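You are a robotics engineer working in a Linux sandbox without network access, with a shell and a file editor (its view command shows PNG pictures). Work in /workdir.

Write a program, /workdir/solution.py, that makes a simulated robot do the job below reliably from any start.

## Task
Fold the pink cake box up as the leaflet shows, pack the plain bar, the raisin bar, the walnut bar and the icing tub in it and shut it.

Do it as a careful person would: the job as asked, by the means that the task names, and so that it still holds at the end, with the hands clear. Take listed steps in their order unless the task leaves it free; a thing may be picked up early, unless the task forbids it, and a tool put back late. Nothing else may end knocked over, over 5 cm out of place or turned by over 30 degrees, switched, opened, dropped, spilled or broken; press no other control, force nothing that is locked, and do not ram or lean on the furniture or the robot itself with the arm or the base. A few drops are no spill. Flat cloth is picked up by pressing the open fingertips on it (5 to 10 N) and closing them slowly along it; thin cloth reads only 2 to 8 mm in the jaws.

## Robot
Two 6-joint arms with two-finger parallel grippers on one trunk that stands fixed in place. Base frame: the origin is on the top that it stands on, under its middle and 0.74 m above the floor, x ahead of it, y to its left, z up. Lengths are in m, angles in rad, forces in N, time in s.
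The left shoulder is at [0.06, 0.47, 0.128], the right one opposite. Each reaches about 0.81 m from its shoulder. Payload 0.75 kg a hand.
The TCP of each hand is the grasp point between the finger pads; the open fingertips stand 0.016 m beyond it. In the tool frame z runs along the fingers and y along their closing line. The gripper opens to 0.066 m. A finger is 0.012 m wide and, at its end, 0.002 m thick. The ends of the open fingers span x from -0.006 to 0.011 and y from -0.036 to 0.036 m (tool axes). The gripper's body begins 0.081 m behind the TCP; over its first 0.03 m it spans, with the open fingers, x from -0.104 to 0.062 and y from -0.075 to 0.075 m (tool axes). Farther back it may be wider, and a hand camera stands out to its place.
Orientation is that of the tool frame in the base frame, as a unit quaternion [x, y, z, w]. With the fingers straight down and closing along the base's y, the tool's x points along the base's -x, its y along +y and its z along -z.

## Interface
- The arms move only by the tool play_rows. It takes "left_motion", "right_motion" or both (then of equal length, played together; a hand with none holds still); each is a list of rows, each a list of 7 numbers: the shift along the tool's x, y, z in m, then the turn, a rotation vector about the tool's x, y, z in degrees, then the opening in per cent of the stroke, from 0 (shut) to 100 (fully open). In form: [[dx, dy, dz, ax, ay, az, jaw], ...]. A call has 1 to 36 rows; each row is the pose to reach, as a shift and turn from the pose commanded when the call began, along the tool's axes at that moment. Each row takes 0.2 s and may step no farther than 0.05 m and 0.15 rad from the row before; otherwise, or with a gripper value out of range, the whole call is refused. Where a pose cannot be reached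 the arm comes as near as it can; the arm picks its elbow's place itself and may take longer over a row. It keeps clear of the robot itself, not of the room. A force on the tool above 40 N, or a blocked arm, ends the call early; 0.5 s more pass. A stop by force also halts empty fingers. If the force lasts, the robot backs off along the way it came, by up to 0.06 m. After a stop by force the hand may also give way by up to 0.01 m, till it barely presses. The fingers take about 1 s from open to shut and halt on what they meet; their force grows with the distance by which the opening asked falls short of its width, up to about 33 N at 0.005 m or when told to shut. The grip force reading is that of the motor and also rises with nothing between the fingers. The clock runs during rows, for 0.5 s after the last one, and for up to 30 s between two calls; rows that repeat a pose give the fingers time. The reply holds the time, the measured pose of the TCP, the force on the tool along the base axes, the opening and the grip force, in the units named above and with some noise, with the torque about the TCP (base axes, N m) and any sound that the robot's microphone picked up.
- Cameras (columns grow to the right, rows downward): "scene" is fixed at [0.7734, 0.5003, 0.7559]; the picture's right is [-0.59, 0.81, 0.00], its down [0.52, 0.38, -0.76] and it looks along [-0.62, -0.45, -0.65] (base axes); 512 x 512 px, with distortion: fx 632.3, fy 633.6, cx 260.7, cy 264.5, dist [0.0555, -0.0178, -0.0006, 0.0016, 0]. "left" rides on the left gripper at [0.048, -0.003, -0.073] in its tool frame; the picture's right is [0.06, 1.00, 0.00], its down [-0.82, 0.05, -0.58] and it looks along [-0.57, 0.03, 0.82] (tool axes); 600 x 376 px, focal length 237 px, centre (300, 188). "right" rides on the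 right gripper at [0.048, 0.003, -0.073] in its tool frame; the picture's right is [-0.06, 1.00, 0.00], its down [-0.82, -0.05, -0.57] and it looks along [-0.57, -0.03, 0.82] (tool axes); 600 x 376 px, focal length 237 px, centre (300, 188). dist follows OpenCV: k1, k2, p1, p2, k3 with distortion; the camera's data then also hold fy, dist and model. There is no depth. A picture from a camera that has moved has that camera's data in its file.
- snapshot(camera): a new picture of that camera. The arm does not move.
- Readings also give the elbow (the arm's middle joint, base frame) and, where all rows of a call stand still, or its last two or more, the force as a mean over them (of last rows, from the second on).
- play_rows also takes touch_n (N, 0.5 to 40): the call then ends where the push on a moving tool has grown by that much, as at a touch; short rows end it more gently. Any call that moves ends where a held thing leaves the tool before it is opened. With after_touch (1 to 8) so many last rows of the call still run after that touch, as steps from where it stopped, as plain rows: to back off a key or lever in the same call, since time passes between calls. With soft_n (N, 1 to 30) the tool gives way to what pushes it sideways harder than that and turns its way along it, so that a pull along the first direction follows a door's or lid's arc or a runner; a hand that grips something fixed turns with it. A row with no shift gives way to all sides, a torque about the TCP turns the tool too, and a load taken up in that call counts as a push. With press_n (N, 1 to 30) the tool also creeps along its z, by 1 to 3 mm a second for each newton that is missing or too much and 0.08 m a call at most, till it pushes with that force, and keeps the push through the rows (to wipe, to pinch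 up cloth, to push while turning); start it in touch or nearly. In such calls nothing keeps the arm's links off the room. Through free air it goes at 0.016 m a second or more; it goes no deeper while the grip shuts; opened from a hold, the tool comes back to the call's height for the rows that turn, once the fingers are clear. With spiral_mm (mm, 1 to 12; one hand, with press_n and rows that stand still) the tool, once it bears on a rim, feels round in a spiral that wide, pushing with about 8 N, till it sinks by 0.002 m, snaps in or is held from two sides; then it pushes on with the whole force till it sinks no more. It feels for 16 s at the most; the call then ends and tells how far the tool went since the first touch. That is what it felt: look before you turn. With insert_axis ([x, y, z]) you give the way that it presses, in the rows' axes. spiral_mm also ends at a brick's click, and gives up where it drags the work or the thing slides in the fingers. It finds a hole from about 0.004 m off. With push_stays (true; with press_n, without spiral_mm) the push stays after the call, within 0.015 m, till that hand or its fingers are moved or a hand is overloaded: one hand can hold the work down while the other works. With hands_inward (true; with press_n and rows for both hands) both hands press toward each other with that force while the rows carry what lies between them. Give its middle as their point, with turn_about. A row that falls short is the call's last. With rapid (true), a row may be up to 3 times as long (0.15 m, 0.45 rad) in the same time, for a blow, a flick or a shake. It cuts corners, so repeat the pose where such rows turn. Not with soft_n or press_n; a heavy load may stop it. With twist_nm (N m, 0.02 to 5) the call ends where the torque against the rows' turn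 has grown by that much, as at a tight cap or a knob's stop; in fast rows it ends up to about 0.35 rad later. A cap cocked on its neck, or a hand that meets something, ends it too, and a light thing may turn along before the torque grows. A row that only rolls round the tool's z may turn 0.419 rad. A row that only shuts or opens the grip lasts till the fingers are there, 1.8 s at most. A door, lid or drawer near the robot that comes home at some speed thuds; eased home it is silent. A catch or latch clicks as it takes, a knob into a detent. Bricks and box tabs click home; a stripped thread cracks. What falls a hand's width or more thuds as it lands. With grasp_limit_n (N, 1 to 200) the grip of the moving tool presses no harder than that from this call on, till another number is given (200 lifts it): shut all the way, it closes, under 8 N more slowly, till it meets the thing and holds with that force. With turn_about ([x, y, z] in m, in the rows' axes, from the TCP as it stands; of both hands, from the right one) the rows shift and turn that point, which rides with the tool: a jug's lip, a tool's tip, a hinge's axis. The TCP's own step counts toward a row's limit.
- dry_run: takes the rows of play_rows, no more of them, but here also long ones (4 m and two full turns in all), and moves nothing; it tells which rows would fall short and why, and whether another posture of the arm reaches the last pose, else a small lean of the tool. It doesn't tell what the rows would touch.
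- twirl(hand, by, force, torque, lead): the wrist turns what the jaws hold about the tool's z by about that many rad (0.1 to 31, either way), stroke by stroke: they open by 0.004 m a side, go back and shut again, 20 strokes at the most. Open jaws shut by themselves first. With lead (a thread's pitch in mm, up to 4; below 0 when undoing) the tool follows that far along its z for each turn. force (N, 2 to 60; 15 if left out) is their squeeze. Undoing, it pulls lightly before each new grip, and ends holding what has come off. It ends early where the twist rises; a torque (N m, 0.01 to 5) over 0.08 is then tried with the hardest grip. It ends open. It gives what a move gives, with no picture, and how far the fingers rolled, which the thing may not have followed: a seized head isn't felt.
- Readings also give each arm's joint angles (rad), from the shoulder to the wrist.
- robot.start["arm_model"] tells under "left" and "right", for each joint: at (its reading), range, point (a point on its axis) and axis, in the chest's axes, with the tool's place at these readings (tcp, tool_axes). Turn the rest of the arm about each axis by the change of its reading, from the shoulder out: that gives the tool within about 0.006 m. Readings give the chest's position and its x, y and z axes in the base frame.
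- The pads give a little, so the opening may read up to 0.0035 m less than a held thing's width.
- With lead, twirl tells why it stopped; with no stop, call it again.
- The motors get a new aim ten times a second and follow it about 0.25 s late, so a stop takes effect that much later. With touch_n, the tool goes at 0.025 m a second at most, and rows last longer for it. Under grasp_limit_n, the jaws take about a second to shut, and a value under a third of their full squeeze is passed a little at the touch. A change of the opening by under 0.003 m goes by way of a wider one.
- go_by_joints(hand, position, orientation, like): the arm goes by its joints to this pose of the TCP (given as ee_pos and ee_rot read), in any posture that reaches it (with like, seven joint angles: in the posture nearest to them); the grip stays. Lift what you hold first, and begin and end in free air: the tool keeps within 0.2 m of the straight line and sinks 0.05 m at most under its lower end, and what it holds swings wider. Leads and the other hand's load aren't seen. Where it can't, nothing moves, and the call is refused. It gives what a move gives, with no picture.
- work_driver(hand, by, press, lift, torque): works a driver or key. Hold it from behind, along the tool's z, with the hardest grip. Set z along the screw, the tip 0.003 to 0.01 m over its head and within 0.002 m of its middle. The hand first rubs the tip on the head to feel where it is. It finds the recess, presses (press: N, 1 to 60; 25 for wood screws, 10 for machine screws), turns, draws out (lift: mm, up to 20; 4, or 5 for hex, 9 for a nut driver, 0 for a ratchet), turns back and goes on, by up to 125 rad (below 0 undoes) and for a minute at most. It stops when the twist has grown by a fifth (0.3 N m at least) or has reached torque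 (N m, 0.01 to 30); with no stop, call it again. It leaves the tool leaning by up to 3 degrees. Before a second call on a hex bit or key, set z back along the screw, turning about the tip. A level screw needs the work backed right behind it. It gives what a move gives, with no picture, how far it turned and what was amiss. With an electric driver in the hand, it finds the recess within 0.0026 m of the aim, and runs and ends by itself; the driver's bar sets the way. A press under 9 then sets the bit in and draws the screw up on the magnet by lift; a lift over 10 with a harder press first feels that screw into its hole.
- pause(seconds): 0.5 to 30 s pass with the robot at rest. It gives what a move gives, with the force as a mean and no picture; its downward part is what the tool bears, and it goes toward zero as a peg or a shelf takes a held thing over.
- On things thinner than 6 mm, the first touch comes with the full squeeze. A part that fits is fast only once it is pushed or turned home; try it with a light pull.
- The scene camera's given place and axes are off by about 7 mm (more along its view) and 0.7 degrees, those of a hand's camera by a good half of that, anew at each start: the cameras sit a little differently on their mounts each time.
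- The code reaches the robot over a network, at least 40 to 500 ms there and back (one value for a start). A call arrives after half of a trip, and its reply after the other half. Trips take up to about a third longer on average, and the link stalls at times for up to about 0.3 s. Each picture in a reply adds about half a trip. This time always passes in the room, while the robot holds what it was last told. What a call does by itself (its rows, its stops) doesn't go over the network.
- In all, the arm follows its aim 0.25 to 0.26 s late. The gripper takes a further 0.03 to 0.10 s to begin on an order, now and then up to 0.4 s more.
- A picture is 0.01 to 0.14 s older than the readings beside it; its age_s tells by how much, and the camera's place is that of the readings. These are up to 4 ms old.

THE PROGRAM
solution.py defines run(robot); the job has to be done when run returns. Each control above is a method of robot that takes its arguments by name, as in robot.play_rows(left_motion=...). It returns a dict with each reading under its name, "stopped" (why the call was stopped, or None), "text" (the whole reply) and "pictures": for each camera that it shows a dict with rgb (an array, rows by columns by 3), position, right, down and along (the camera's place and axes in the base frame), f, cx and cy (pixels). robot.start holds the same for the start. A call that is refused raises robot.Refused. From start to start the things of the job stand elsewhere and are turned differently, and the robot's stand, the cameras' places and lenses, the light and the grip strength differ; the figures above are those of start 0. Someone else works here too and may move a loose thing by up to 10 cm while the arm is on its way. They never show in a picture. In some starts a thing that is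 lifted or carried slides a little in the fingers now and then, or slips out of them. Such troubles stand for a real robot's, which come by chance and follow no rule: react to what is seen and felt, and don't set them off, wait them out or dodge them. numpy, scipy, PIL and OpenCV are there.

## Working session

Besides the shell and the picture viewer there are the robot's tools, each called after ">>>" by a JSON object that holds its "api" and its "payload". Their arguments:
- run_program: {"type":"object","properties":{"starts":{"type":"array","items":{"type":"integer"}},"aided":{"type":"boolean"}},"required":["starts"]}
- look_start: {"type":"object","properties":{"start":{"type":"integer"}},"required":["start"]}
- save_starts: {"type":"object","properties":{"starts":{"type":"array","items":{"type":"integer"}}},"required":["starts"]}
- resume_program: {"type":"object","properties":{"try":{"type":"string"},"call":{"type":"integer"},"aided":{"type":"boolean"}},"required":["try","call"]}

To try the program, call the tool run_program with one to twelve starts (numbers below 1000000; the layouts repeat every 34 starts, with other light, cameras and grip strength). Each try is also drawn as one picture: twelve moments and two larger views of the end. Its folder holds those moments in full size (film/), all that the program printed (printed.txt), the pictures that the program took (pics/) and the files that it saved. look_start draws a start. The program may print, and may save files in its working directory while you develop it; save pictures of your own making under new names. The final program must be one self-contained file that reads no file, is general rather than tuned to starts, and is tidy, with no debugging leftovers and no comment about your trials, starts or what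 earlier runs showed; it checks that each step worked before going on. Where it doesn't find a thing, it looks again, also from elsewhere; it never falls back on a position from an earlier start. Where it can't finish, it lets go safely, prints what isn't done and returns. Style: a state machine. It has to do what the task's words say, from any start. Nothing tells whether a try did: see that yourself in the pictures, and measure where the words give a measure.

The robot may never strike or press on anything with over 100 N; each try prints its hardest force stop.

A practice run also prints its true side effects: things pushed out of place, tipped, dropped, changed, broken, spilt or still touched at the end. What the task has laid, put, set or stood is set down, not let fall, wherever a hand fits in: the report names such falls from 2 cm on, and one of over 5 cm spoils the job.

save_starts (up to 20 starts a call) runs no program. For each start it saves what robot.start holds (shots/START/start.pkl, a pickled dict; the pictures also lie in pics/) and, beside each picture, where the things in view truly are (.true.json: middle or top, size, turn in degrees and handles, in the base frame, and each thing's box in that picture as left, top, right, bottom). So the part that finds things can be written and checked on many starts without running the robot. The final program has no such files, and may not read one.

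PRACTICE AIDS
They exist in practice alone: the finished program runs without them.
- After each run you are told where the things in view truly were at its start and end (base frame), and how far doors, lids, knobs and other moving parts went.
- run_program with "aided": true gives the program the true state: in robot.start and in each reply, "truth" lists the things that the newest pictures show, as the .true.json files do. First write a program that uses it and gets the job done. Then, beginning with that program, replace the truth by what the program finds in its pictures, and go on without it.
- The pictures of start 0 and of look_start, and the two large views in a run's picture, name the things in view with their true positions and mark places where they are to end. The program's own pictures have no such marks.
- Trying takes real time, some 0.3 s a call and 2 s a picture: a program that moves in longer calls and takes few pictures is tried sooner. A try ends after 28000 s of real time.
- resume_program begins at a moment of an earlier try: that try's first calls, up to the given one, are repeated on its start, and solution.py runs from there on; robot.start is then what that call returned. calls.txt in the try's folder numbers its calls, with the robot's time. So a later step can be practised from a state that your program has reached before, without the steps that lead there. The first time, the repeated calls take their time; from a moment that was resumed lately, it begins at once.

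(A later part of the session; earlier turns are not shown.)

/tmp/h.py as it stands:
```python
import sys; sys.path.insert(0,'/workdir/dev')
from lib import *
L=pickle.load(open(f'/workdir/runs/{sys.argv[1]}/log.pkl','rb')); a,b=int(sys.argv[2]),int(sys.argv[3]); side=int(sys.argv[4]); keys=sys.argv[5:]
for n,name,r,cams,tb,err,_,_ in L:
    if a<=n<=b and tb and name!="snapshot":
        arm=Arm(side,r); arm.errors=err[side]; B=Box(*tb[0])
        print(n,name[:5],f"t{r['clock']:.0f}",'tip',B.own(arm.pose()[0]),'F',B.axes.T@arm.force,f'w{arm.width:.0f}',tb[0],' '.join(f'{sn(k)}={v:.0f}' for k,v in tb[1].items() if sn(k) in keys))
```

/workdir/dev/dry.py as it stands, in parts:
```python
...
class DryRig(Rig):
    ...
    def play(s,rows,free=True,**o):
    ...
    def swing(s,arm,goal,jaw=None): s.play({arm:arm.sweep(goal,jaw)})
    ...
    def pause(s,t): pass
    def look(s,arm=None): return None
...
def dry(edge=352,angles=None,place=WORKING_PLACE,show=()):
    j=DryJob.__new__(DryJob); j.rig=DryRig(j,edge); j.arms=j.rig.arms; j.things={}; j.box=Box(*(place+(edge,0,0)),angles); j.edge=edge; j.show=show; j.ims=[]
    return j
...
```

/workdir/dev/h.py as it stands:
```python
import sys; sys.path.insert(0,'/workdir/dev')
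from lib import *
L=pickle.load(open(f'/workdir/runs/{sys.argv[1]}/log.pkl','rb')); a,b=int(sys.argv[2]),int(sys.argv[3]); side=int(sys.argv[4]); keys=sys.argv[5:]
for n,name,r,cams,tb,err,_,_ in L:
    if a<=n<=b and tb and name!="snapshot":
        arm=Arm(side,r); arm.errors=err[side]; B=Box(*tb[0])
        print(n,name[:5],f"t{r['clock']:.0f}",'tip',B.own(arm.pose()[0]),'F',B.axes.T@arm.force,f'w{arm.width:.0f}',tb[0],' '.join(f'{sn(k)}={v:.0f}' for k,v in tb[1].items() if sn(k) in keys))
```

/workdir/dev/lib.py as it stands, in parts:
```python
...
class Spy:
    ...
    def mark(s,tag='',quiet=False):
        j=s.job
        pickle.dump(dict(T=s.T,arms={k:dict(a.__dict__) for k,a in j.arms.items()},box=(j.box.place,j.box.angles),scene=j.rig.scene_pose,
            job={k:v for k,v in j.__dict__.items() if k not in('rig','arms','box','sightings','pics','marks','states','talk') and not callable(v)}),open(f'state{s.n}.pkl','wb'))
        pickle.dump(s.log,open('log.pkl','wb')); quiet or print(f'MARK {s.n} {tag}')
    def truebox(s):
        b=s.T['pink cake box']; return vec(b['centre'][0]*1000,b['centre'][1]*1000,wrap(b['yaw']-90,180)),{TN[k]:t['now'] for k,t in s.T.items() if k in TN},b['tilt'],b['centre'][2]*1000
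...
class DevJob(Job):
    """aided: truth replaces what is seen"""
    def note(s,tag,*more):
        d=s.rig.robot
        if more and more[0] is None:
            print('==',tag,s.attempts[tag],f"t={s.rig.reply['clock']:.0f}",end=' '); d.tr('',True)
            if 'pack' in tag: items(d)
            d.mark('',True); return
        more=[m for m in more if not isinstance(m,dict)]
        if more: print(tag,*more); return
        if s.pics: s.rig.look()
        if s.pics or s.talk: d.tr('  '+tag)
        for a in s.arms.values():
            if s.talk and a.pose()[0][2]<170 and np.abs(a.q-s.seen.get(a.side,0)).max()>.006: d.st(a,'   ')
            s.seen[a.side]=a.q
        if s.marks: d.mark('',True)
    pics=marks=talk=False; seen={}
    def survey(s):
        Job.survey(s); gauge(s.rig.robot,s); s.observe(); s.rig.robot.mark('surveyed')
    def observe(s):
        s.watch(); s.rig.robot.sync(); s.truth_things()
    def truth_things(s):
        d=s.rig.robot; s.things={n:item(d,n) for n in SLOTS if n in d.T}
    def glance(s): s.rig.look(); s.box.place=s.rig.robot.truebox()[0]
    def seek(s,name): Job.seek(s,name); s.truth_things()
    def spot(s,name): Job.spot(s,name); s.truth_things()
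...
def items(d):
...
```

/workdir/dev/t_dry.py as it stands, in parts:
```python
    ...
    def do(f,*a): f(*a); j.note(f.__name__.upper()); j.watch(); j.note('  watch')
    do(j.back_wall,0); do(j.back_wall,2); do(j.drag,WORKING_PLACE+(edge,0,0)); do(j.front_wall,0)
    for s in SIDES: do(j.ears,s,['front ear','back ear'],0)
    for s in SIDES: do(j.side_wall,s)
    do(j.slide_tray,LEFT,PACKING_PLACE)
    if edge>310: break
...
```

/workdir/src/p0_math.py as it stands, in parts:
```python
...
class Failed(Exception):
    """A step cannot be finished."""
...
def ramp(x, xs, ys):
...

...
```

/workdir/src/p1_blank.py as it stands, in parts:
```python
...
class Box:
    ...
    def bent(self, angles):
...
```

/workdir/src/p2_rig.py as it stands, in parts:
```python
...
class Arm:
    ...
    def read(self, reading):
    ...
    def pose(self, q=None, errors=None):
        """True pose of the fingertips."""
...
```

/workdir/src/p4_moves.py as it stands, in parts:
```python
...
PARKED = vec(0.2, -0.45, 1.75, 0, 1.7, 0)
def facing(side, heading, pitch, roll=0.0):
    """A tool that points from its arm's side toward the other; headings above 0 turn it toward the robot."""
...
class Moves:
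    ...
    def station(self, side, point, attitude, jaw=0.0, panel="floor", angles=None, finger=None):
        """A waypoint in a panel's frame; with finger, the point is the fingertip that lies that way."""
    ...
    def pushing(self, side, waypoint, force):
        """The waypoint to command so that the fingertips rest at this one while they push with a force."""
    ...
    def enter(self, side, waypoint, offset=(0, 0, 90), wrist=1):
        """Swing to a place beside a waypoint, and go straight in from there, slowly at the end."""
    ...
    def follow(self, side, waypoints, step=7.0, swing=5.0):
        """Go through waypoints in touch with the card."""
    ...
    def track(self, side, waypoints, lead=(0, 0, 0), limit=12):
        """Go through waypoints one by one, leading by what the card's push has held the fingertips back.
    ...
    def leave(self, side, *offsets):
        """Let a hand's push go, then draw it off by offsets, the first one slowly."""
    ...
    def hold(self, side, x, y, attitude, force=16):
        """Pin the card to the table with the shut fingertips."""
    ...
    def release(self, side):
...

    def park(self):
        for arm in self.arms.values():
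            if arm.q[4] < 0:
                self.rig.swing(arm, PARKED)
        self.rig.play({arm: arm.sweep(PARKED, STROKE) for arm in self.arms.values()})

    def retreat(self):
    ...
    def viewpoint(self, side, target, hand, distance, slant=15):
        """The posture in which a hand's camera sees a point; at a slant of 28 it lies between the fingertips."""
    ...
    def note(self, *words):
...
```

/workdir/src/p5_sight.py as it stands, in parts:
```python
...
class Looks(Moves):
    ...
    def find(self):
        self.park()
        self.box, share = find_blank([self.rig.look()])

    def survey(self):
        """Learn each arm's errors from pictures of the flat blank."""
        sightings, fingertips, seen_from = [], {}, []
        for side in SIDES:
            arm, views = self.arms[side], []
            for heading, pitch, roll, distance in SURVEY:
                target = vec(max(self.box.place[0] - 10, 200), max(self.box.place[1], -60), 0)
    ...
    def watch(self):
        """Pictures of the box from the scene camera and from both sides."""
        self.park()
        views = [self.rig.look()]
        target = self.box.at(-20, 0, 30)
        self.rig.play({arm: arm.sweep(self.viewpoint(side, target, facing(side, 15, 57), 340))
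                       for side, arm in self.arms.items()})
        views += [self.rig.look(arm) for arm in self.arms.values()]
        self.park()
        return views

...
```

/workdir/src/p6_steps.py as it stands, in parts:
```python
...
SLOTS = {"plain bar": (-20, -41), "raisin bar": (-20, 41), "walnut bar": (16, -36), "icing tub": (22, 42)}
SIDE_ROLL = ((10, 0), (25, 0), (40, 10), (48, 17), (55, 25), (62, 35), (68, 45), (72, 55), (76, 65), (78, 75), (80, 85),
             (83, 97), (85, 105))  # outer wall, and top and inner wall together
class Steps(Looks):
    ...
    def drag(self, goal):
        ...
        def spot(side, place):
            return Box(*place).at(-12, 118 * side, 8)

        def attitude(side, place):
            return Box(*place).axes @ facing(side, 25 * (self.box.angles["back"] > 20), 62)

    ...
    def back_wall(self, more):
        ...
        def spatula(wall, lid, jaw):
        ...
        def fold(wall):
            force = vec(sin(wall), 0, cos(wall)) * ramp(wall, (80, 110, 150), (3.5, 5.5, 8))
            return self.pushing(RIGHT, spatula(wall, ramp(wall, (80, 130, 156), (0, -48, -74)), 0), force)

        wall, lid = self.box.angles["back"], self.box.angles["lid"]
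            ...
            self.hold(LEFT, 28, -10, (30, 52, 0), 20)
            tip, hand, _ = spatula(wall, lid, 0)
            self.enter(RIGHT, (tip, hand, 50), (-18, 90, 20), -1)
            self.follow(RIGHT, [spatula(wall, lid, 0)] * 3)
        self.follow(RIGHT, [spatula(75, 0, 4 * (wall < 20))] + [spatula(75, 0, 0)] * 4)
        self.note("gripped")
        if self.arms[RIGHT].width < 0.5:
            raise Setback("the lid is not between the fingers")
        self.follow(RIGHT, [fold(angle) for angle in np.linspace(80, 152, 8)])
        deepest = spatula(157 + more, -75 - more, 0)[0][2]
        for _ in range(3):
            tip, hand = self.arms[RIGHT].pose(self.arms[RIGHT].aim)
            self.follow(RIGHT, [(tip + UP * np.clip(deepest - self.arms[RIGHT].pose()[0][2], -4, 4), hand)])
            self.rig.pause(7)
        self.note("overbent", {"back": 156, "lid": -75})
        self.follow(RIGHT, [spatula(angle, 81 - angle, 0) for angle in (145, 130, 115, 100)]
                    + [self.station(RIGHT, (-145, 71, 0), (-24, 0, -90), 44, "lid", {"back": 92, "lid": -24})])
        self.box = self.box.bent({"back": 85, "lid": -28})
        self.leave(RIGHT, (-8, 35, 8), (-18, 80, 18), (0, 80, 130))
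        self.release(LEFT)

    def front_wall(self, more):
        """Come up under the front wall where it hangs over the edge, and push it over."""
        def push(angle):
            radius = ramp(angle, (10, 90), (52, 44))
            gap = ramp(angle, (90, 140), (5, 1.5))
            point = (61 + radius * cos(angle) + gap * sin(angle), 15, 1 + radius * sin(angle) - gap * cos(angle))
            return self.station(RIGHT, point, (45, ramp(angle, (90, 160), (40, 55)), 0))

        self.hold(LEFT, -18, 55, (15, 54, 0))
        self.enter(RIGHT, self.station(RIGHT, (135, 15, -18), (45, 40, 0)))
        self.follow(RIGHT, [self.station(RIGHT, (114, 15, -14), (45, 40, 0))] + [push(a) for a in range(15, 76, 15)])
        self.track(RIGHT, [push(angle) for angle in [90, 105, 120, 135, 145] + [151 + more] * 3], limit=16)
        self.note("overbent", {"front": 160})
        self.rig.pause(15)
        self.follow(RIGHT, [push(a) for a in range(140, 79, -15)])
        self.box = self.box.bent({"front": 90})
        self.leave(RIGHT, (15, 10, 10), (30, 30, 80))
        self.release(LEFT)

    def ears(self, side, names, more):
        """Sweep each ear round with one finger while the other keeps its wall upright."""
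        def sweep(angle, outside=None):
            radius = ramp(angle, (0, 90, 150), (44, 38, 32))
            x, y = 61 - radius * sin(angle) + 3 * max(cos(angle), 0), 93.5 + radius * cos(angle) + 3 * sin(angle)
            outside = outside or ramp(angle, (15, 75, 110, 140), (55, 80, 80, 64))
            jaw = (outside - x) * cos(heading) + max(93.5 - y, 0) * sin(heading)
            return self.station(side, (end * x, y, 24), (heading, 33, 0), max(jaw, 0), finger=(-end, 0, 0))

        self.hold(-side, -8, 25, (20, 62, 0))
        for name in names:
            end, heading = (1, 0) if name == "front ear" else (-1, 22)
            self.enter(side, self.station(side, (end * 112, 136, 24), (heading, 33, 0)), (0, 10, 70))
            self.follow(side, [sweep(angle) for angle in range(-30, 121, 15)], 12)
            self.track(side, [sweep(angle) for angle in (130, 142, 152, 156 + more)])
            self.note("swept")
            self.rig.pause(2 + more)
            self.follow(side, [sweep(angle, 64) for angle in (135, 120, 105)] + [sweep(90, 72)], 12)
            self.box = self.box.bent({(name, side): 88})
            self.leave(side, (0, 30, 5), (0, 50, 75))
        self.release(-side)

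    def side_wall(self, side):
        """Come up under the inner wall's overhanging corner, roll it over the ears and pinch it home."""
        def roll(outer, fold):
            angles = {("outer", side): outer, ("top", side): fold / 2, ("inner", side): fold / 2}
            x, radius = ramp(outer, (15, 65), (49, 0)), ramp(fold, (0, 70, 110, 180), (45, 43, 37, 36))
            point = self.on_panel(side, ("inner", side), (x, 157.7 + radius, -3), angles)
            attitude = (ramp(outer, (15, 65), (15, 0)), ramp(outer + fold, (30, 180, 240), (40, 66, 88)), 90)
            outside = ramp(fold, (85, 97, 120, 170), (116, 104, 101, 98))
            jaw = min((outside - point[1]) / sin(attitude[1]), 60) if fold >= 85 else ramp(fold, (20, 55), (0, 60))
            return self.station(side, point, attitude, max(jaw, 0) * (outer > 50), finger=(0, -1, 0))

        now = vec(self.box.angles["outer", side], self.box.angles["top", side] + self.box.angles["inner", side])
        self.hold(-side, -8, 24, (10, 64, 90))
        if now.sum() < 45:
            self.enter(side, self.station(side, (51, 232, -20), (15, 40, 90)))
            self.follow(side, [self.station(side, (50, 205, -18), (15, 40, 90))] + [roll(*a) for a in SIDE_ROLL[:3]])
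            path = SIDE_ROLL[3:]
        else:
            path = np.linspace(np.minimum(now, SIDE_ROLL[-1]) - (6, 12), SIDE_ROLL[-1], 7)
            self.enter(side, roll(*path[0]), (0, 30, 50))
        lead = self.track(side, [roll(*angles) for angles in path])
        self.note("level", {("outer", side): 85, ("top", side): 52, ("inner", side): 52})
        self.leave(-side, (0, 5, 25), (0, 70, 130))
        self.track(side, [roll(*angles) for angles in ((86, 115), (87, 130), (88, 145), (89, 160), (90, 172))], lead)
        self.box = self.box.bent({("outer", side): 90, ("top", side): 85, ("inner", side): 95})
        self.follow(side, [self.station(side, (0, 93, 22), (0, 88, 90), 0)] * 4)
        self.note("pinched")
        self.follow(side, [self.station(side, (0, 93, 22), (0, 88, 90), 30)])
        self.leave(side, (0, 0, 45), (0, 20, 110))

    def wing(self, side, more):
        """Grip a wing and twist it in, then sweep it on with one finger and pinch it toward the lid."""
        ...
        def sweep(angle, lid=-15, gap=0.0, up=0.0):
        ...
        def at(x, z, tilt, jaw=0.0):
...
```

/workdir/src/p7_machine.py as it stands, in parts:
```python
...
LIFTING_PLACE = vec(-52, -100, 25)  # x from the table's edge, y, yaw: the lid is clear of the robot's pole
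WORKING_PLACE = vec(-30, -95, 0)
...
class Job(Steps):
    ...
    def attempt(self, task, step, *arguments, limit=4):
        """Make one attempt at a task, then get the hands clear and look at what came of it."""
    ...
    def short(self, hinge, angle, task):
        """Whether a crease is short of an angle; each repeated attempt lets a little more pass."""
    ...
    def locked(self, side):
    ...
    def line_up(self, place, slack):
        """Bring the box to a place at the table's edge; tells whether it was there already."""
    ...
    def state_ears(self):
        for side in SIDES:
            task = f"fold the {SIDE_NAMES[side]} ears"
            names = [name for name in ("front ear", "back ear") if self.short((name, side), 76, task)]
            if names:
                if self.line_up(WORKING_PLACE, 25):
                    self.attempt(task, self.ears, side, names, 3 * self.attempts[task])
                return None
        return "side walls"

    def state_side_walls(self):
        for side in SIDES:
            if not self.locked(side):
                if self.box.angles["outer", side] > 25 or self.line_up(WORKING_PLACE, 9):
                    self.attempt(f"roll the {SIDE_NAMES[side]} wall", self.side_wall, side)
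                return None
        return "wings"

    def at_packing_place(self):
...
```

```bash
cd /workdir; cp -r src /tmp/src_ctx7a; python3 - <<'EOF'
import re
p='src/p6_steps.py'; s=open(p).read()
def rep(a,b):
    global s
    assert s.count(a)==1,(s.count(a),a)
    s=s.replace(a,b)
rep('''            force = vec(sin(wall), 0, cos(wall)) * ramp(wall, (80, 110, 150), (3.5, 5.5, 8))
            return self.pushing(RIGHT, spatula(wall, ramp(wall, (80, 130, 156), (0, -48, -74)), 0), force)
''','''            force = (ramp(wall, (80, 110, 150), (3, 4, 1)), 0, ramp(wall, (90, 120, 150, 160), (0, -4, -12, -16)))
            return self.pushing(RIGHT, spatula(wall, min(82 - wall, 0), 0), force)
''')
rep('''np.linspace(80, 152, 8)])
        deepest = spatula(157 + more, -75 - more, 0)[0][2]
        for _ in range(3):
            tip, hand = self.arms[RIGHT].pose(self.arms[RIGHT].aim)
            self.follow(RIGHT, [(tip + UP * np.clip(deepest - self.arms[RIGHT].pose()[0][2], -4, 4), hand)])
            self.rig.pause(7)
        self.note("overbent", {"back": 156, "lid": -75})
        self.follow(RIGHT, [spatula(angle, 81 - angle, 0) for angle in (145, 130, 115, 100)]
                    + [self.station(RIGHT, (-145, 71, 0), (-24, 0, -90), 44, "lid", {"back": 92, "lid": -24})])
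        self.box = self.box.bent({"back": 85, "lid": -28})
''','''np.linspace(80, 158, 9)])
        deepest, arm = spatula(164 + more, -82 - more, 0)[0][2], self.arms[RIGHT]
        for _ in range(4):
            self.note("deeper")
            if arm.pose()[0][2] < deepest + 1 or np.linalg.norm(arm.force) > 29:
                break
            tip, hand = arm.pose(arm.aim)
            self.follow(RIGHT, [(tip - UP * min(arm.pose()[0][2] - deepest + 1.5, 4), hand), (None,)])
        self.rig.pause(15)
        self.note("overbent", {"back": 162, "lid": -80})
        self.follow(RIGHT, [spatula(angle, 81 - angle, 0) for angle in (145, 130, 115, 100)]
                    + [self.station(RIGHT, (-145, 71, 0), (-24, 0, -90), 44, "lid", {"back": 94, "lid": -26})])
        self.box = self.box.bent({"back": 88, "lid": -40})
''')
rep("[151 + more] * 3","[153 + more] * 3")
rep('''            end, heading = (1, 0) if name == "front ear" else (-1, 22)
            self.enter(side, self.station(side, (end * 112, 136, 24), (heading, 33, 0)), (0, 10, 70))
            self.follow(side, [sweep(angle) for angle in range(-30, 121, 15)], 12)
''','''            end, heading = WALL_ENDS[name]
            self.enter(side, self.station(side, (end * 114, 128, 24), (heading, 33, 0)), (0, 10, 70))
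            self.follow(side, [sweep(angle) for angle in range(-30, 121, 15)], 12)
''')
rep('''            self.follow(side, [sweep(angle, 64) for angle in (135, 120, 105)] + [sweep(90, 72)], 12)
            self.box = self.box.bent({(name, side): 88})
            self.leave(side, (0, 30, 5), (0, 50, 75))
        self.release(-side)
''','''            self.box = self.box.bent({(name + " ear", side): 88})
            self.follow(side, [sweep(135, 64)])
            self.square(side, name)
        self.release(-side)
''')
rep('''    def ears(self, side, names, more):
''','''    def beside_wall(self, side, name, lean):
        """The open hand with one finger outside the edge of the front or back wall as that leans outward."""
        end, heading = WALL_ENDS[name]
        return self.station(side, (end * (62 + 0.25 * heading + 47 * sin(lean)), 80, 39), (heading, 33, 0), STROKE,
                            finger=(end, 0, 0))

    def square(self, side, name):
        """Push the front or back wall a little past upright, and draw the hand out along its fingers."""
        end, heading = WALL_ENDS[name]
        self.follow(side, [self.beside_wall(side, name, 8)], 5)
        self.track(side, [self.beside_wall(side, name, lean) for lean in (-4, -7, -7)], limit=10)
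        self.note("squared", {name: 92})
        self.follow(side, [self.beside_wall(side, name, 10)])
        self.leave(side, (55 * sin(heading), 55 * cos(heading), 38), (60 * sin(heading), 65, 75))

    def stand_up(self, side, name):
        """Bring a wall that has come to lean outward back upright."""
        heading = WALL_ENDS[name][1]
        self.hold(-side, -8, 25, (20, 62, 0))
        self.enter(side, self.beside_wall(side, name, 104 - self.box.angles[name]), (70 * sin(heading), 70 * cos(heading), 55))
        self.square(side, name)
        self.release(-side)

    def ears(self, side, names, more):
''')
rep('''SIDE_ROLL = (''','''WALL_ENDS = {"front": (1, 0), "back": (-1, 22)}  # the way to each wall, and the hand's heading there
SIDE_ROLL = (''')
rep('''            path = np.linspace(np.minimum(now, SIDE_ROLL[-1]) - (6, 12), SIDE_ROLL[-1], 7)
            self.enter(side, roll(*path[0]), (0, 30, 50))
        lead = self.track(side, [roll(*angles) for angles in path])
        self.note("level", {("outer", side): 85, ("top", side): 52, ("inner", side): 52})
        self.leave(-side, (0, 5, 25), (0, 70, 130))
''','''            self.enter(side, prop(min(now[0], 80) - 14), (0, 60, 35))
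            self.track(side, [prop(angle) for angle in np.linspace(min(now[0], 80), 88, 4)])
            self.note("propped", {("outer", side): 85})
            path = SIDE_ROLL[-2:]
        lead = self.track(side, [roll(*angles) for angles in path])
        self.note("level", {("outer", side): 85, ("top", side): 52, ("inner", side): 52})
''')
rep('''        now = vec(self.box.angles["outer", side]''','''        def prop(outer):
            point = (0, 96 + 40 * cos(outer) + 4 * sin(outer), 40 * sin(outer) - 4 * cos(outer))
            return self.station(side, point, (0, ramp(outer, (40, 88), (26, 50)), 90), STROKE, finger=(0, 1, 0))

        now = vec(self.box.angles["outer", side]''')
rep('''        self.follow(side, [self.station(side, (0, 93, 22), (0, 88, 90), 30)])
        self.leave(side, (0, 0, 45), (0, 20, 110))
''','''        self.follow(side, [self.station(side, (0, 93, 22), (0, 88, 90), 30)])
        self.leave(side, (0, 5, 45), (0, 50, 110))
        self.release(-side)
''')
open(p,'w').write(s)

p='src/p7_machine.py'; s=open(p).read()
rep('''            names = [name for name in ("front ear", "back ear") if self.short((name, side), 76, task)]''',
'''            names = [name for name in WALL_ENDS if self.short((name + " ear", side), 68, task)]''')
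rep('''            if not self.locked(side):
                if self.box.angles["outer", side] > 25 or self.line_up(WORKING_PLACE, 9):
''','''            if not self.locked(side):
                leaning = [name for name in WALL_ENDS if self.short(name, 82, f"stand the {name} wall up")]
                if leaning and not self.locked(-side):
                    self.attempt(f"stand the {leaning[0]} wall up", self.stand_up, LEFT, leaning[0])
                elif self.box.angles["outer", side] > 25 or self.line_up(WORKING_PLACE, 9):
''')
open(p,'w').write(s)

p='src/p5_sight.py'; s=open(p).read()
rep('''        self.park()
        views = [self.rig.look()]
        target = self.box.at(-20, 0, 30)
        self.rig.play({arm: arm.sweep(self.viewpoint(side, target, facing(side, 15, 57), 340))
                       for side, arm in self.arms.items()})
        views += [self.rig.look(arm) for arm in self.arms.values()]
        self.park()
        return views
''','''        target = self.box.at(-20, 0, 30)
        self.both({side: self.viewpoint(side, target, facing(side, 15, 57), 340, 20) for side in SIDES})
        views = [self.rig.look(arm) for arm in self.arms.values()]
        self.park()
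        return views + [self.rig.look()]
''')
open(p,'w').write(s)
p='src/p4_moves.py'; s=open(p).read()
rep('''    def park(self):
        for arm in self.arms.values():
            if arm.q[4] < 0:
                self.rig.swing(arm, PARKED)
        self.rig.play({arm: arm.sweep(PARKED, STROKE) for arm in self.arms.values()})
''','''    def both(self, postures):
        """Take both hands, open, to postures high over the table."""
        for arm in self.arms.values():
            if arm.q[4] < 0:
                self.rig.swing(arm, PARKED)
        self.rig.play({arm: arm.sweep(postures[side], STROKE) for side, arm in self.arms.items()})

    def park(self):
        self.both({side: PARKED for side in SIDES})
''')
open(p,'w').write(s)
p='dev/t_dry.py'; s=open(p).read()
s=s.replace("['front ear','back ear']","['front','back']").replace("    for s in SIDES: do(j.side_wall,s)\n","    j.box=j.box.bent({'back':74}); do(j.stand_up,LEFT,'back'); do(j.stand_up,LEFT,'front')\n    for s in SIDES: do(j.side_wall,s); j.box=j.box.bent({('outer',s):52,('top',s):22,('inner',s):68}); do(j.side_wall,s)\n")
open(p,'w').write(s)
EOF
grep -n "def viewpoint" -A4 src/p4_moves.py; cd dev; time python3 t_dry.py | cut -c1-200
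```

```text
109:    def viewpoint(self, side, target, hand, distance, slant=15):
110-        """The posture in which a hand's camera sees a point; at a slant of 28 it lies between the fingertips."""
111-        camera = target - distance * hand @ vec(-sin(slant), 0, cos(slant))
112-        return self.arms[side].posture(camera - hand @ camera_mount(side)[0], hand)
113-
EDGE 305
seesaw  
held  r.sing=0@4 r.rail/table=10@6
gripped  r.rail/table=11@10
deeper  
overbent  
BACK_WALL  r.f+/lid=3@14 r.f+/wing-=0@14
  watch  r.sing=1@16
gripped  r.sing=1@21 r.SELF=-9@21
deeper  
overbent  
BACK_WALL  r.f+/lid=3@27 r.f+/wing-=0@27
  watch  r.sing=1@29
DRAG  r.rail/wing-=1@37
  watch  
overbent  l.rail/wing+=9@43 hands.d405=18@52
FRONT_WALL  hands.d405=25@55 r.f+/front=11@56 r.f-/front=12@56 l.rail/wing+=9@57
  watch  
swept  
squared  
swept  r.f+/fe-=1@75 r.f-/front=11@75 r.f-/fe-=11@75 r.f+/wing-=9@76 r.f-/wing-=5@76
squared  
EARS  r.f+/back=10@89 r.f+/lid=10@89 r.f+/be-=10@89 r.f+/wing-=0@89 r.f-/fe-=1@89 r.f-/be-=8@89
  watch  
swept  
squared  
swept  l.f+/front=11@108 l.f+/fe+=11@108 l.f-/fe+=1@108 l.f+/wing+=8@109
squared  
EARS  l.f+/fe+=1@122 l.f+/be+=8@122 l.f-/back=10@122 l.f-/lid=10@122 l.f-/be+=10@122 l.f-/wing+=0@122
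  watch  
squared  r.f+/be-=9@127 l.f+/be+=3@129 l.f-/back=8@129 l.f-/lid=6@129 l.f-/be+=9@129 l.f-/wing+=0@129 l.f+/fe+=6@129
STAND_UP  l.f+/fe+=1@135 l.f+/be+=8@135 l.f-/back=10@135 l.f-/lid=10@135 l.f-/be+=10@135 l.f-/wing+=0@135
  watch  
squared  l.f-/fe+=1@142 l.f-/be+=2@142
STAND_UP  l.f+/front=11@148 l.f+/fe+=11@148 l.f-/fe+=1@148 l.f-/be+=1@148
  watch  
level  
pinched  hands.rail=11@170
SIDE_WALL  hands.rail=16@173 r.f+/top-=10@174 r.f+/in-=9@174
  watch  
propped  r.f+/in-=4@181
level  
pinched  hands.rail=11@191
SIDE_WALL  hands.rail=16@194 r.f+/top-=10@195 r.f+/in-=9@195
  watch  
level  r.f-/top-=10@200 r.f-/in-=10@200 l.f+/items=0@202 l.f-/items=0@202 l.rail/items=0@202 l.cam/items=0@202 l.d405/items=0@202 l.mount/items=8@202 l.motor/items=8@202
pinched  hands.rail=11@217
SIDE_WALL  hands.rail=16@220 l.f-/top+=10@221 l.f-/in+=9@221 r.f-/top-=10@222 r.f-/in-=10@222
  watch  
propped  r.f-/top-=10@226 r.f-/in-=10@226 l.f-/in+=4@228
level  
pinched  hands.rail=11@238
SIDE_WALL  hands.rail=16@241 l.f-/top+=10@242 l.f-/in+=9@242 r.f-/top-=10@243 r.f-/in-=10@243
  watch  
SLIDE_TRAY  l.f-/top+=12@251 l.f-/in+=11@251
  watch  
gripped  
let go  r.rail/tuck=9@259
pinched  r.f+/wing-=10@261 r.rail/tuck=8@270
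WING  
  watch  
gripped  
let go  l.rail/tuck=9@281
pinched  l.f-/wing+=10@283 l.rail/tuck=8@292
WING  
  watch  
pinched  l.f-/tuck=9@301 l.f-/lid=8@301 l.f-/wing+=9@301 l.rail/tuck=1@302
WING  
  watch  
seek  
gripped  l.f+/items=0@319 l.f-/items=0@319
low  l.f+/items=0@321 l.f-/items=0@321 l.rail/wing+=5@323 l.rail/lid=9@324
open  l.rail/lid=7@325 l.f-/back=2@326 l.f-/lid=2@326
PACK  l.f-/back=4@328 l.f-/lid=5@328
  watch  
seek  
gripped  l.f+/items=0@335 l.f-/items=0@335
low  l.f+/items=0@337 l.f-/items=0@337 l.d405/wing+=7@338 l.rail/wing+=5@339 l.rail/lid=9@340
open  l.rail/lid=7@341 l.f-/back=2@342 l.f-/lid=2@342
PACK  l.f-/back=4@344 l.f-/lid=5@344
  watch  
seek  
gripped  l.SELF=-2@351 l.f+/items=0@351 l.f-/items=0@351
low  l.SELF=-2@353 l.f+/items=0@353 l.f-/items=0@353 l.d405/wing+=4@354 l.rail/wing+=5@355
open  l.f+/front=2@358
PACK  l.f+/front=4@359
  watch  
seek  
gripped  l.SELF=-20@366 l.f+/items=0@366 l.f-/items=0@366
low  l.SELF=-20@368 l.f+/items=0@368 l.f-/items=0@368
open  l.f+/fe+=5@373 l.f+/out+=5@373 l.f+/top+=2@373 l.f+/in+=1@373
PACK  l.f+/fe+=8@374 l.f+/out+=8@374 l.f+/top+=4@374 l.f+/in+=4@374
  watch  
gripped  r.sing=1@378
half  
rolled  l.rail/pole=-2@383 l.f+/back=2@384 l.f-/back=2@384 l.f+/lid=11@384 l.f-/lid=7@384 r.rail/table=11@385
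CREASE  r.f+/tuck=8@387 l.f+/back=2@388 l.f+/lid=11@388 l.f-/back=2@388 l.f-/lid=7@388 l.rail/pole=10@388
  watch  r.sing=2@389
lowered  l.rail/pole=-2@393 l.f+/back=2@394 l.f-/back=2@394 l.f+/lid=11@394 l.f-/lid=7@394 r.f+/lid=10@396 r.f-/tuck=10@396 r.cam/tuck=1@399 r.rail/tuck=10@400
entering  r.cam/tuck=1@406 r.rail/tuck=10@407
in  
down  
squared  
SHUT  r.f+/front=9@417 r.f+/lid=1@417 r.f-/front=1@417 r.f-/tuck=1@417 l.f+/back=5@418 l.f-/back=4@418 l.f-/lid=9@418 l.rail/pole=10@418
  watch  
EDGE 352
seesaw  
held  r.sing=1@4 r.rail/table=10@6
gripped  r.rail/table=11@10
deeper  
overbent  
BACK_WALL  r.f+/lid=3@14 r.f+/wing-=0@14
  watch  r.sing=1@16
gripped  r.sing=0@21
deeper  
overbent  
BACK_WALL  r.f+/lid=3@27 r.f+/wing-=0@27
  watch  r.sing=1@29
DRAG  r.rail/wing-=1@37
  watch  
overbent  l.rail/wing+=9@43 r.q1=11@45 hands.d405=18@53
FRONT_WALL  hands.d405=25@55 r.f+/front=11@56 r.f-/front=12@56 l.rail/wing+=9@57
  watch  
swept  
squared  
swept  r.f+/fe-=1@75 r.f-/front=11@75 r.f-/fe-=11@75 r.f+/wing-=9@76 r.f-/wing-=5@76
squared  
EARS  r.f+/back=10@89 r.f+/lid=10@89 r.f+/be-=10@89 r.f+/wing-=0@89 r.f-/fe-=1@89 r.f-/be-=8@89
  watch  
swept  
squared  
swept  l.f+/front=11@108 l.f+/fe+=11@108 l.f-/fe+=1@108 l.f+/wing+=8@109
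squared  
EARS  l.f+/fe+=1@122 l.f+/be+=8@122 l.f-/back=10@122 l.f-/lid=10@122 l.f-/be+=10@122 l.f-/wing+=0@122
  watch  
squared  r.f+/be-=9@127 l.f+/be+=3@129 l.f-/back=8@129 l.f-/lid=6@129 l.f-/be+=9@129 l.f-/wing+=0@129 l.f+/fe+=6@129
STAND_UP  l.f+/fe+=1@135 l.f+/be+=8@135 l.f-/back=10@135 l.f-/lid=10@135 l.f-/be+=10@135 l.f-/wing+=0@135
  watch  
squared  l.f-/fe+=1@142 l.f-/be+=2@142
STAND_UP  l.f+/front=11@148 l.f+/fe+=11@148 l.f-/fe+=1@148 l.f-/be+=1@148
  watch  
level  
pinched  hands.rail=11@170
SIDE_WALL  hands.rail=16@173 r.f+/top-=10@174 r.f+/in-=9@174
  watch  
propped  r.f+/in-=4@181
level  
pinched  hands.rail=11@191
SIDE_WALL  hands.rail=16@194 r.f+/top-=10@195 r.f+/in-=9@195
  watch  
level  r.f-/top-=10@200 r.f-/in-=10@200 l.f+/items=0@202 l.f-/items=0@202 l.rail/items=0@202 l.cam/items=0@202 l.d405/items=0@202 l.mount/items=8@202 l.motor/items=8@202
pinched  hands.rail=11@217
SIDE_WALL  hands.rail=16@220 l.f-/top+=10@221 l.f-/in+=9@221 r.f-/top-=10@222 r.f-/in-=10@222
  watch  
propped  r.f-/top-=10@226 r.f-/in-=10@226 l.f-/in+=4@228
level  
pinched  hands.rail=11@238
SIDE_WALL  hands.rail=16@241 l.f-/top+=10@242 l.f-/in+=9@242 r.f-/top-=10@243 r.f-/in-=10@243
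  watch  
SLIDE_TRAY  l.f-/top+=12@251 l.f-/in+=11@251
  watch  
real	1m39.736s
user	1m39.246s
sys	0m0.219s
```

```bash
cd /workdir; python3 - <<'EOF'
p='src/p6_steps.py'; s=open(p).read()
def rep(a,b):
    global s
    assert s.count(a)==1,(s.count(a),a)
    s=s.replace(a,b)
a=s.index("    def beside_wall("); b=s.index("    def ears(")
s=s[:a]+s[b:]
rep("def ears(self, side, names, more):","def ears(self, side, walls, deepest):")
rep("""        for name in names:
            end, heading = WALL_ENDS[name]
""","""        for wall in walls:
            end, heading = (1, 0) if wall == "front" else (-1, 22)
""")
rep('''            self.track(side, [sweep(angle) for angle in (130, 142, 152, 156 + more)])
            self.note("swept")
            self.rig.pause(2 + more)
            self.box = self.box.bent({(name + " ear", side): 88})
            self.follow(side, [sweep(135, 64)])
            self.square(side, name)
''','''            lead = self.track(side, [sweep(min(angle, deepest)) for angle in (130, 142, 150, deepest)])
            self.rig.pause(2)
            self.note("swept")
            self.track(side, [sweep(138, 59), sweep(130, 56), sweep(130, 55)], lead * 0.5)
            self.note("squared")
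            self.follow(side, [sweep(120, 62), sweep(105, 66), sweep(90, 72)], 12)
            self.box = self.box.bent({(wall + " ear", side): 87})
            self.leave(side, (0, 30, 5), (0, 50, 75))
''')
rep('''WALL_ENDS = {"front": (1, 0), "back": (-1, 22)}  # the way to each wall, and the hand's heading there
''','')
rep("self.hold(-side, -8, 24, (10, 64, 90))","self.hold(-side, -8, 27, (10, 63, 90))")
s=s.replace("(0, 88, 90), 0)] * 4","(0, 86, 90), 0)] * 4").replace("(0, 93, 22), (0, 88, 90), 30","(0, 93, 22), (0, 86, 90), 30").replace("(40, 66, 88)), 90)","(40, 66, 86)), 90)")
rep('25 * (self.box.angles["back"] > 20)','30 * (self.box.angles["back"] > 20)')
open(p,'w').write(s)
p='src/p7_machine.py'; s=open(p).read()
rep('''            names = [name for name in WALL_ENDS if self.short((name + " ear", side), 68, task)]
            if names:
                if self.line_up(WORKING_PLACE, 25):
                    self.attempt(task, self.ears, side, names, 3 * self.attempts[task])''','''            walls = [wall for wall in ("front", "back") if self.short((wall + " ear", side), 70, task)]
            if walls:
                if self.line_up(WORKING_PLACE, 25):
                    self.attempt(task, self.ears, side, walls, 154 + 2 * self.attempts[task])''')
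rep('''                leaning = [name for name in WALL_ENDS if self.short(name, 82, f"stand the {name} wall up")]
                if leaning and not self.locked(-side):
                    self.attempt(f"stand the {leaning[0]} wall up", self.stand_up, LEFT, leaning[0])
''','''                leaning = [wall for wall in ("front", "back") if self.short(wall, 82, "stand the walls up")]
                if leaning and not self.locked(-side):
                    self.attempt("stand the walls up", self.ears, -side, leaning, 130)
''')
open(p,'w').write(s)
p='dev/t_dry.py'; s=open(p).read()
s=s.replace("['front','back'],0","['front','back'],154").replace("    j.box=j.box.bent({'back':74}); do(j.stand_up,LEFT,'back'); do(j.stand_up,LEFT,'front')\n","")
open(p,'w').write(s)
EOF
cat > dev/t.py <<'EOF'
from dry import *
j=dry(330,{'back':88,'lid':-43,'front':90},LIFTING_PLACE)
def do(f,*a): f(*a); j.note(f.__name__.upper()); j.watch(); j.note('  watch')
do(j.drag,WORKING_PLACE+(330,0,0))
for s in SIDES: do(j.ears,s,['front','back'],154); 
for s in SIDES: do(j.side_wall,s)
EOF
cd dev; python3 t.py | cut -c1-200; cat ../solution.py
```

```text
DRAG  r.rail/wing-=2@6
  watch  
swept  
squared  
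swept  r.f+/fe-=1@24 r.f-/front=11@24 r.f-/fe-=11@24 r.f+/wing-=7@25 r.f-/wing-=4@25
squared  
EARS  r.f-/be-=1@36
  watch  
swept  
squared  
swept  l.f+/front=11@53 l.f+/fe+=11@53 l.f-/fe+=1@53 l.f+/wing+=4@54 l.f-/wing+=7@54
squared  
EARS  l.f+/be+=1@65
  watch  
level  l.f+/be+=11@70
pinched  hands.rail=19@87
SIDE_WALL  hands.rail=25@90 r.f+/top-=10@91 r.f+/in-=9@91 l.f+/be+=11@92
  watch  
level  r.f-/be-=11@96 r.f-/out-=9@96 r.f-/top-=6@96 r.f-/in-=6@96 l.f+/items=0@98 l.f-/items=0@98 l.rail/items=0@98 l.cam/items=0@98 l.d405/items=0@98 l.mount/items=8@98 l.motor/items=8@98
pinched  hands.rail=19@113
SIDE_WALL  hands.rail=25@116 l.f-/top+=10@117 l.f-/in+=9@117 r.f-/be-=11@118 r.f-/out-=9@118 r.f-/top-=6@118 r.f-/in-=6@118
  watch  
import sys; sys.path.insert(0,'/workdir/dev')
from lib import *
def run(robot): whole(robot,talk=True)
```

```bash
cd /workdir; sed -i 's/return Box(\*place).at(-12, 118 \* side, 8)/return Box(*place).at(-6, 118 * side, 8)/' src/p6_steps.py
python3 - <<'EOF'
p='/workdir/dev/lib.py'; s=open(p).read()
s=s.replace("            d.mark('',True); return\n","            d.mark('',True)\n            if s.rig.reply['clock']>s.budget or d.truebox()[3]<-30: raise Failed('dev budget or box fell')\n            return\n").replace("pics=marks=talk=False;","pics=marks=talk=False; budget=1650;")
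open(p,'w').write(s)
EOF
```

```text
(no output)
```

>>> {"api": "run_program", "payload": {"starts": [0,2,3,5,8,10,14,17,20,23,26,31], "aided": true}}

```text
start 0: the program ran to its end; ended at 469 s after 198 calls; force stops 7, the hardest at 43 N; side effects: none; picture: runs/044_start0/film.png
truly, at the start (base frame, m): pink cake box middle [0.171, -0.036, 0.001], turned 120.0 degrees; plain bar middle [0.255, 0.303, 0.02], turned 97.0 degrees; pink cake box inside top [0.168, -0.038, 0.002], turned 120.0 degrees; raisin bar middle [0.183, 0.31, 0.02], turned 89.0 degrees; walnut bar middle [0.112, 0.293, 0.02], turned 98.0 degrees; icing tub middle [0.042, 0.294, 0.021], turned 94.0 degrees; pink cake box left inner wall middle [0.264, -0.197, 0.001], turned to 0.0 degrees (shut 90.0, open 0.0); small cutting board middle [0.15, 0.301, 0.005], turned 94.0 degrees; pink cake box left wall top middle [0.249, -0.171, 0.001], turned to 0.0 degrees (shut 90.0, open 0.0); pink cake box left outer wall middle [0.233, -0.144, 0.001], turned to 0.0 degrees (shut 90.0, open 0.0); pink cake box left back ear middle [0.155, -0.185, 0.001], turned to 0.0 degrees (shut 90.0, open 0.0); pink cake box left front ear middle [0.308, -0.097, 0.001], turned to -0.0 degrees (shut 90.0, open 0.0)
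truly, at the end (base frame, m): pink cake box middle [0.328, -0.069, 0.001], turned 135.0 degrees; plain bar middle [0.255, 0.303, 0.02], turned 97.0 degrees; pink cake box inside top [0.325, -0.072, 0.002], turned 135.0 degrees; raisin bar middle [0.183, 0.31, 0.02], turned 89.0 degrees; walnut bar middle [0.112, 0.293, 0.02], turned 98.0 degrees; icing tub middle [0.042, 0.294, 0.021], turned 94.0 degrees; pink cake box left lid wing middle [0.309, -0.244, 0.083], turned to -0.0 degrees (shut 90.0, open 0.0); pink cake box tuck flap middle [0.18, -0.219, 0.123], turned to 0.0 degrees (shut 90.0, open 0.0); pink cake box lid middle [0.233, -0.166, 0.083], turned to -39.1 degrees (shut 90.0, open 0.0); small cutting board middle [0.15, 0.301, 0.005], turned 94.0 degrees; pink cake box left back ear middle [0.353, -0.211, 0.021], turned to -27.2 degrees (shut 90.0, open 0.0); pink cake box back wall middle [0.277, -0.12, 0.028], turned to 67.0 degrees (shut 90.0, open 0.0); pink cake box right lid wing middle [0.154, -0.09, 0.084], turned to 0.0 degrees (shut 90.0, open 0.0); pink cake box left outer wall middle [0.41, -0.151, -0.02], turned to -45.2 degrees (shut 90.0, open 0.0)
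truly, parts that move: pink cake box left inner wall turns from 90 (shut) to 0 (open) degrees: 0 at the start, -1.9 to 0 on the way, -0.6 at the end; pink cake box left wall top turns from 90 (shut) to 0 (open) degrees: 0 at the start, -3.3 to 0.4 on the way, -1.5 at the end; pink cake box left outer wall turns from 90 (shut) to 0 (open) degrees: 0 at the start, -74.8 to 0.2 on the way, -45.2 at the end; pink cake box left back ear turns from 90 (shut) to 0 (open) degrees: 0 at the start, -44.1 to 10.4 on the way, -27.2 at the end; pink cake box left front ear turns from 90 (shut) to 0 (open) degrees: -0 at the start, -0.1 to -0 on the way, -0.1 at the end; pink cake box left lid wing turns from 90 (shut) to 0 (open) degrees: 0 at the start, -0.2 to 9.9 on the way, -0 at the end; pink cake box back wall turns from 90 (shut) to 0 (open) degrees: -0 at the start, -1.1 to 153.8 on the way, 67 at the end; pink cake box front wall turns from 90 (shut) to 0 (open) degrees: 0 at the start, -0.9 to 1.6 on the way, 0.2 at the end
FAILED Failed('could not line the box up for the back wall') back wall {'line the box up for the back wall': 7} real 923s

start 2: the program ran to its end; ended at 710 s after 337 calls; force stops 0; side effects: none; picture: runs/044_start2/film.png
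truly, at the start (base frame, m): pink cake box middle [0.237, -0.065, 0.001], turned 86.0 degrees; plain bar middle [0.228, 0.25, 0.02], turned 87.0 degrees; pink cake box inside top [0.233, -0.064, 0.002], turned 86.0 degrees; raisin bar middle [0.158, 0.269, 0.02], turned 79.0 degrees; walnut bar middle [0.085, 0.265, 0.02], turned 88.0 degrees; icing tub middle [0.017, 0.277, 0.021], turned 84.0 degrees; pink cake box left inner wall middle [0.223, -0.25, 0.001], turned to 0.0 degrees (shut 90.0, open 0.0); small cutting board middle [0.124, 0.266, 0.005], turned 84.0 degrees; pink cake box left front ear middle [0.316, -0.191, 0.001], turned to -0.0 degrees (shut 90.0, open 0.0); pink cake box left wall top middle [0.226, -0.219, 0.001], turned to 0.0 degrees (shut 90.0, open 0.0); pink cake box left outer wall middle [0.228, -0.189, 0.001], turned to 0.0 degrees (shut 90.0, open 0.0); pink cake box right inner wall middle [0.252, 0.121, 0.001], turned to 0.0 degrees (shut 90.0, open 0.0); pink cake box right wall top middle [0.249, 0.09, 0.001], turned to 0.0 degrees (shut 90.0, open 0.0); pink cake box left back ear middle [0.14, -0.178, 0.001], turned to 0.0 degrees (shut 90.0, open 0.0); pink cake box right outer wall middle [0.247, 0.06, 0.001], turned to 0.0 degrees (shut 90.0, open 0.0); pink cake box right front ear middle [0.334, 0.049, 0.001], turned to -0.0 degrees (shut 90.0, open 0.0)
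truly, at the end (base frame, m): pink cake box middle [0.313, -0.094, 0.001], turned 89.0 degrees; plain bar middle [0.228, 0.25, 0.02], turned 87.0 degrees; pink cake box inside top [0.309, -0.094, 0.002], turned 89.0 degrees; raisin bar middle [0.158, 0.269, 0.02], turned 79.0 degrees; walnut bar middle [0.085, 0.265, 0.02], turned 88.0 degrees; icing tub middle [0.017, 0.277, 0.021], turned 84.0 degrees; pink cake box left inner wall middle [0.31, -0.28, 0.001], turned to -0.1 degrees (shut 90.0, open 0.0); pink cake box left wall top middle [0.311, -0.249, 0.001], turned to 0.4 degrees (shut 90.0, open 0.0); pink cake box left lid wing middle [0.155, -0.201, 0.058], turned to 1.0 degrees (shut 90.0, open 0.0); pink cake box left back ear middle [0.255, -0.182, 0.039], turned to 100.6 degrees (shut 90.0, open 0.0); pink cake box left front ear middle [0.347, -0.195, 0.028], turned to 74.7 degrees (shut 90.0, open 0.0); pink cake box left outer wall middle [0.311, -0.218, 0.001], turned to 0.0 degrees (shut 90.0, open 0.0); small cutting board middle [0.124, 0.266, 0.005], turned 84.0 degrees; pink cake box lid middle [0.158, -0.092, 0.057], turned to -42.4 degrees (shut 90.0, open 0.0); pink cake box front wall middle [0.374, -0.095, 0.029], turned to 89.2 degrees (shut 90.0, open 0.0); pink cake box back wall middle [0.234, -0.093, 0.024], turned to 52.6 degrees (shut 90.0, open 0.0)
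truly, parts that move: pink cake box left inner wall turns from 90 (shut) to 0 (open) degrees: 0 at the start, -0.1 to 0 on the way, -0.1 at the end; pink cake box left front ear turns from 90 (shut) to 0 (open) degrees: -0 at the start, -49.5 to 155.2 on the way, 74.7 at the end; pink cake box left wall top turns from 90 (shut) to 0 (open) degrees: 0 at the start, 0 to 0.6 on the way, 0.4 at the end; pink cake box left outer wall turns from 90 (shut) to 0 (open) degrees: 0 at the start, 0 to 0.4 on the way, 0 at the end; pink cake box right inner wall turns from 90 (shut) to 0 (open) degrees: 0 at the start, 0 to 0.2 on the way, 0.1 at the end; pink cake box right wall top turns from 90 (shut) to 0 (open) degrees: 0 at the start, 0 to 0.9 on the way, 0.4 at the end; pink cake box left back ear turns from 90 (shut) to 0 (open) degrees: 0 at the start, -28.3 to 172 on the way, 100.6 at the end; pink cake box right outer wall turns from 90 (shut) to 0 (open) degrees: 0 at the start, -0.1 to 1.7 on the way, 0 at the end
FAILED Failed('could not stand the walls up') side walls {'line the box up for the front wall': 2, 'stand the walls up': 4} real 1375s

start 3: the program ran to its end; ended at 1499 s after 742 calls; force stops 0; side effects: cake box on the floor; picture: runs/044_start3/film.png
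truly, at the start (base frame, m): pink cake box middle [0.204, -0.044, 0.001], turned 71.0 degrees; plain bar middle [0.258, 0.271, 0.02], turned 85.0 degrees; pink cake box inside top [0.2, -0.043, 0.002], turned 71.0 degrees; raisin bar middle [0.188, 0.294, 0.02], turned 77.0 degrees; walnut bar middle [0.115, 0.292, 0.02], turned 86.0 degrees; icing tub middle [0.048, 0.307, 0.021], turned 82.0 degrees; small cutting board middle [0.155, 0.292, 0.005], turned 82.0 degrees; pink cake box right inner wall middle [0.264, 0.131, 0.001], turned to 0.0 degrees (shut 90.0, open 0.0); pink cake box left front ear middle [0.248, -0.187, 0.001], turned to -0.0 degrees (shut 90.0, open 0.0); pink cake box right wall top middle [0.255, 0.102, 0.001], turned to 0.0 degrees (shut 90.0, open 0.0); pink cake box left inner wall middle [0.144, -0.22, 0.001], turned to 0.0 degrees (shut 90.0, open 0.0); pink cake box right outer wall middle [0.245, 0.073, 0.001], turned to 0.0 degrees (shut 90.0, open 0.0); pink cake box left wall top middle [0.154, -0.191, 0.001], turned to 0.0 degrees (shut 90.0, open 0.0); pink cake box right back ear middle [0.16, 0.098, 0.001], turned to 0.0 degrees (shut 90.0, open 0.0); pink cake box left outer wall middle [0.164, -0.162, 0.001], turned to 0.0 degrees (shut 90.0, open 0.0); pink cake box right front ear middle [0.326, 0.041, 0.001], turned to -0.0 degrees (shut 90.0, open 0.0)
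truly, at the end (base frame, m): pink cake box middle [0.384, -0.073, -0.739], turned 112.0 degrees; plain bar middle [0.392, -0.115, -0.728], turned 108.0 degrees; pink cake box inside top [0.381, -0.075, -0.738], turned 112.0 degrees; raisin bar middle [0.344, -0.046, -0.718], turned 136.0 degrees; walnut bar middle [0.439, -0.105, -0.728], turned 113.0 degrees; icing tub middle [0.41, -0.048, -0.727], turned 169.0 degrees; small cutting board middle [0.155, 0.292, 0.005], turned 82.0 degrees
truly, parts that move: pink cake box right inner wall turns from 90 (shut) to 0 (open) degrees: 0 at the start, -0.1 to 111.8 on the way, 65.2 at the end; pink cake box left front ear turns from 90 (shut) to 0 (open) degrees: -0 at the start, -27.7 to 154.4 on the way, 89.5 at the end; pink cake box right wall top turns from 90 (shut) to 0 (open) degrees: 0 at the start, -0.2 to 103 on the way, 45.3 at the end; pink cake box left inner wall turns from 90 (shut) to 0 (open) degrees: 0 at the start, 0 to 111.3 on the way, 91.5 at the end; pink cake box right outer wall turns from 90 (shut) to 0 (open) degrees: 0 at the start, 0 to 90.4 on the way, 45 at the end; pink cake box left wall top turns from 90 (shut) to 0 (open) degrees: 0 at the start, 0 to 103.5 on the way, 88.3 at the end; pink cake box right back ear turns from 90 (shut) to 0 (open) degrees: 0 at the start, -29.9 to 152.6 on the way, 87.4 at the end; pink cake box left outer wall turns from 90 (shut) to 0 (open) degrees: 0 at the start, 0 to 90.5 on the way, 89.5 at the end
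FAILED Failed('dev budget or box fell') shutting {'line the box up for the back wall': 2, 'line the box up for the side walls': 2, 'roll the right wall': 4, 'roll the left wall': 2, 'fold the left wing': 2} real 2840s

start 5: the program ran to its end; ended at 1058 s after 436 calls; force stops 3, the hardest at 47 N; side effects: none; picture: runs/044_start5/film.png
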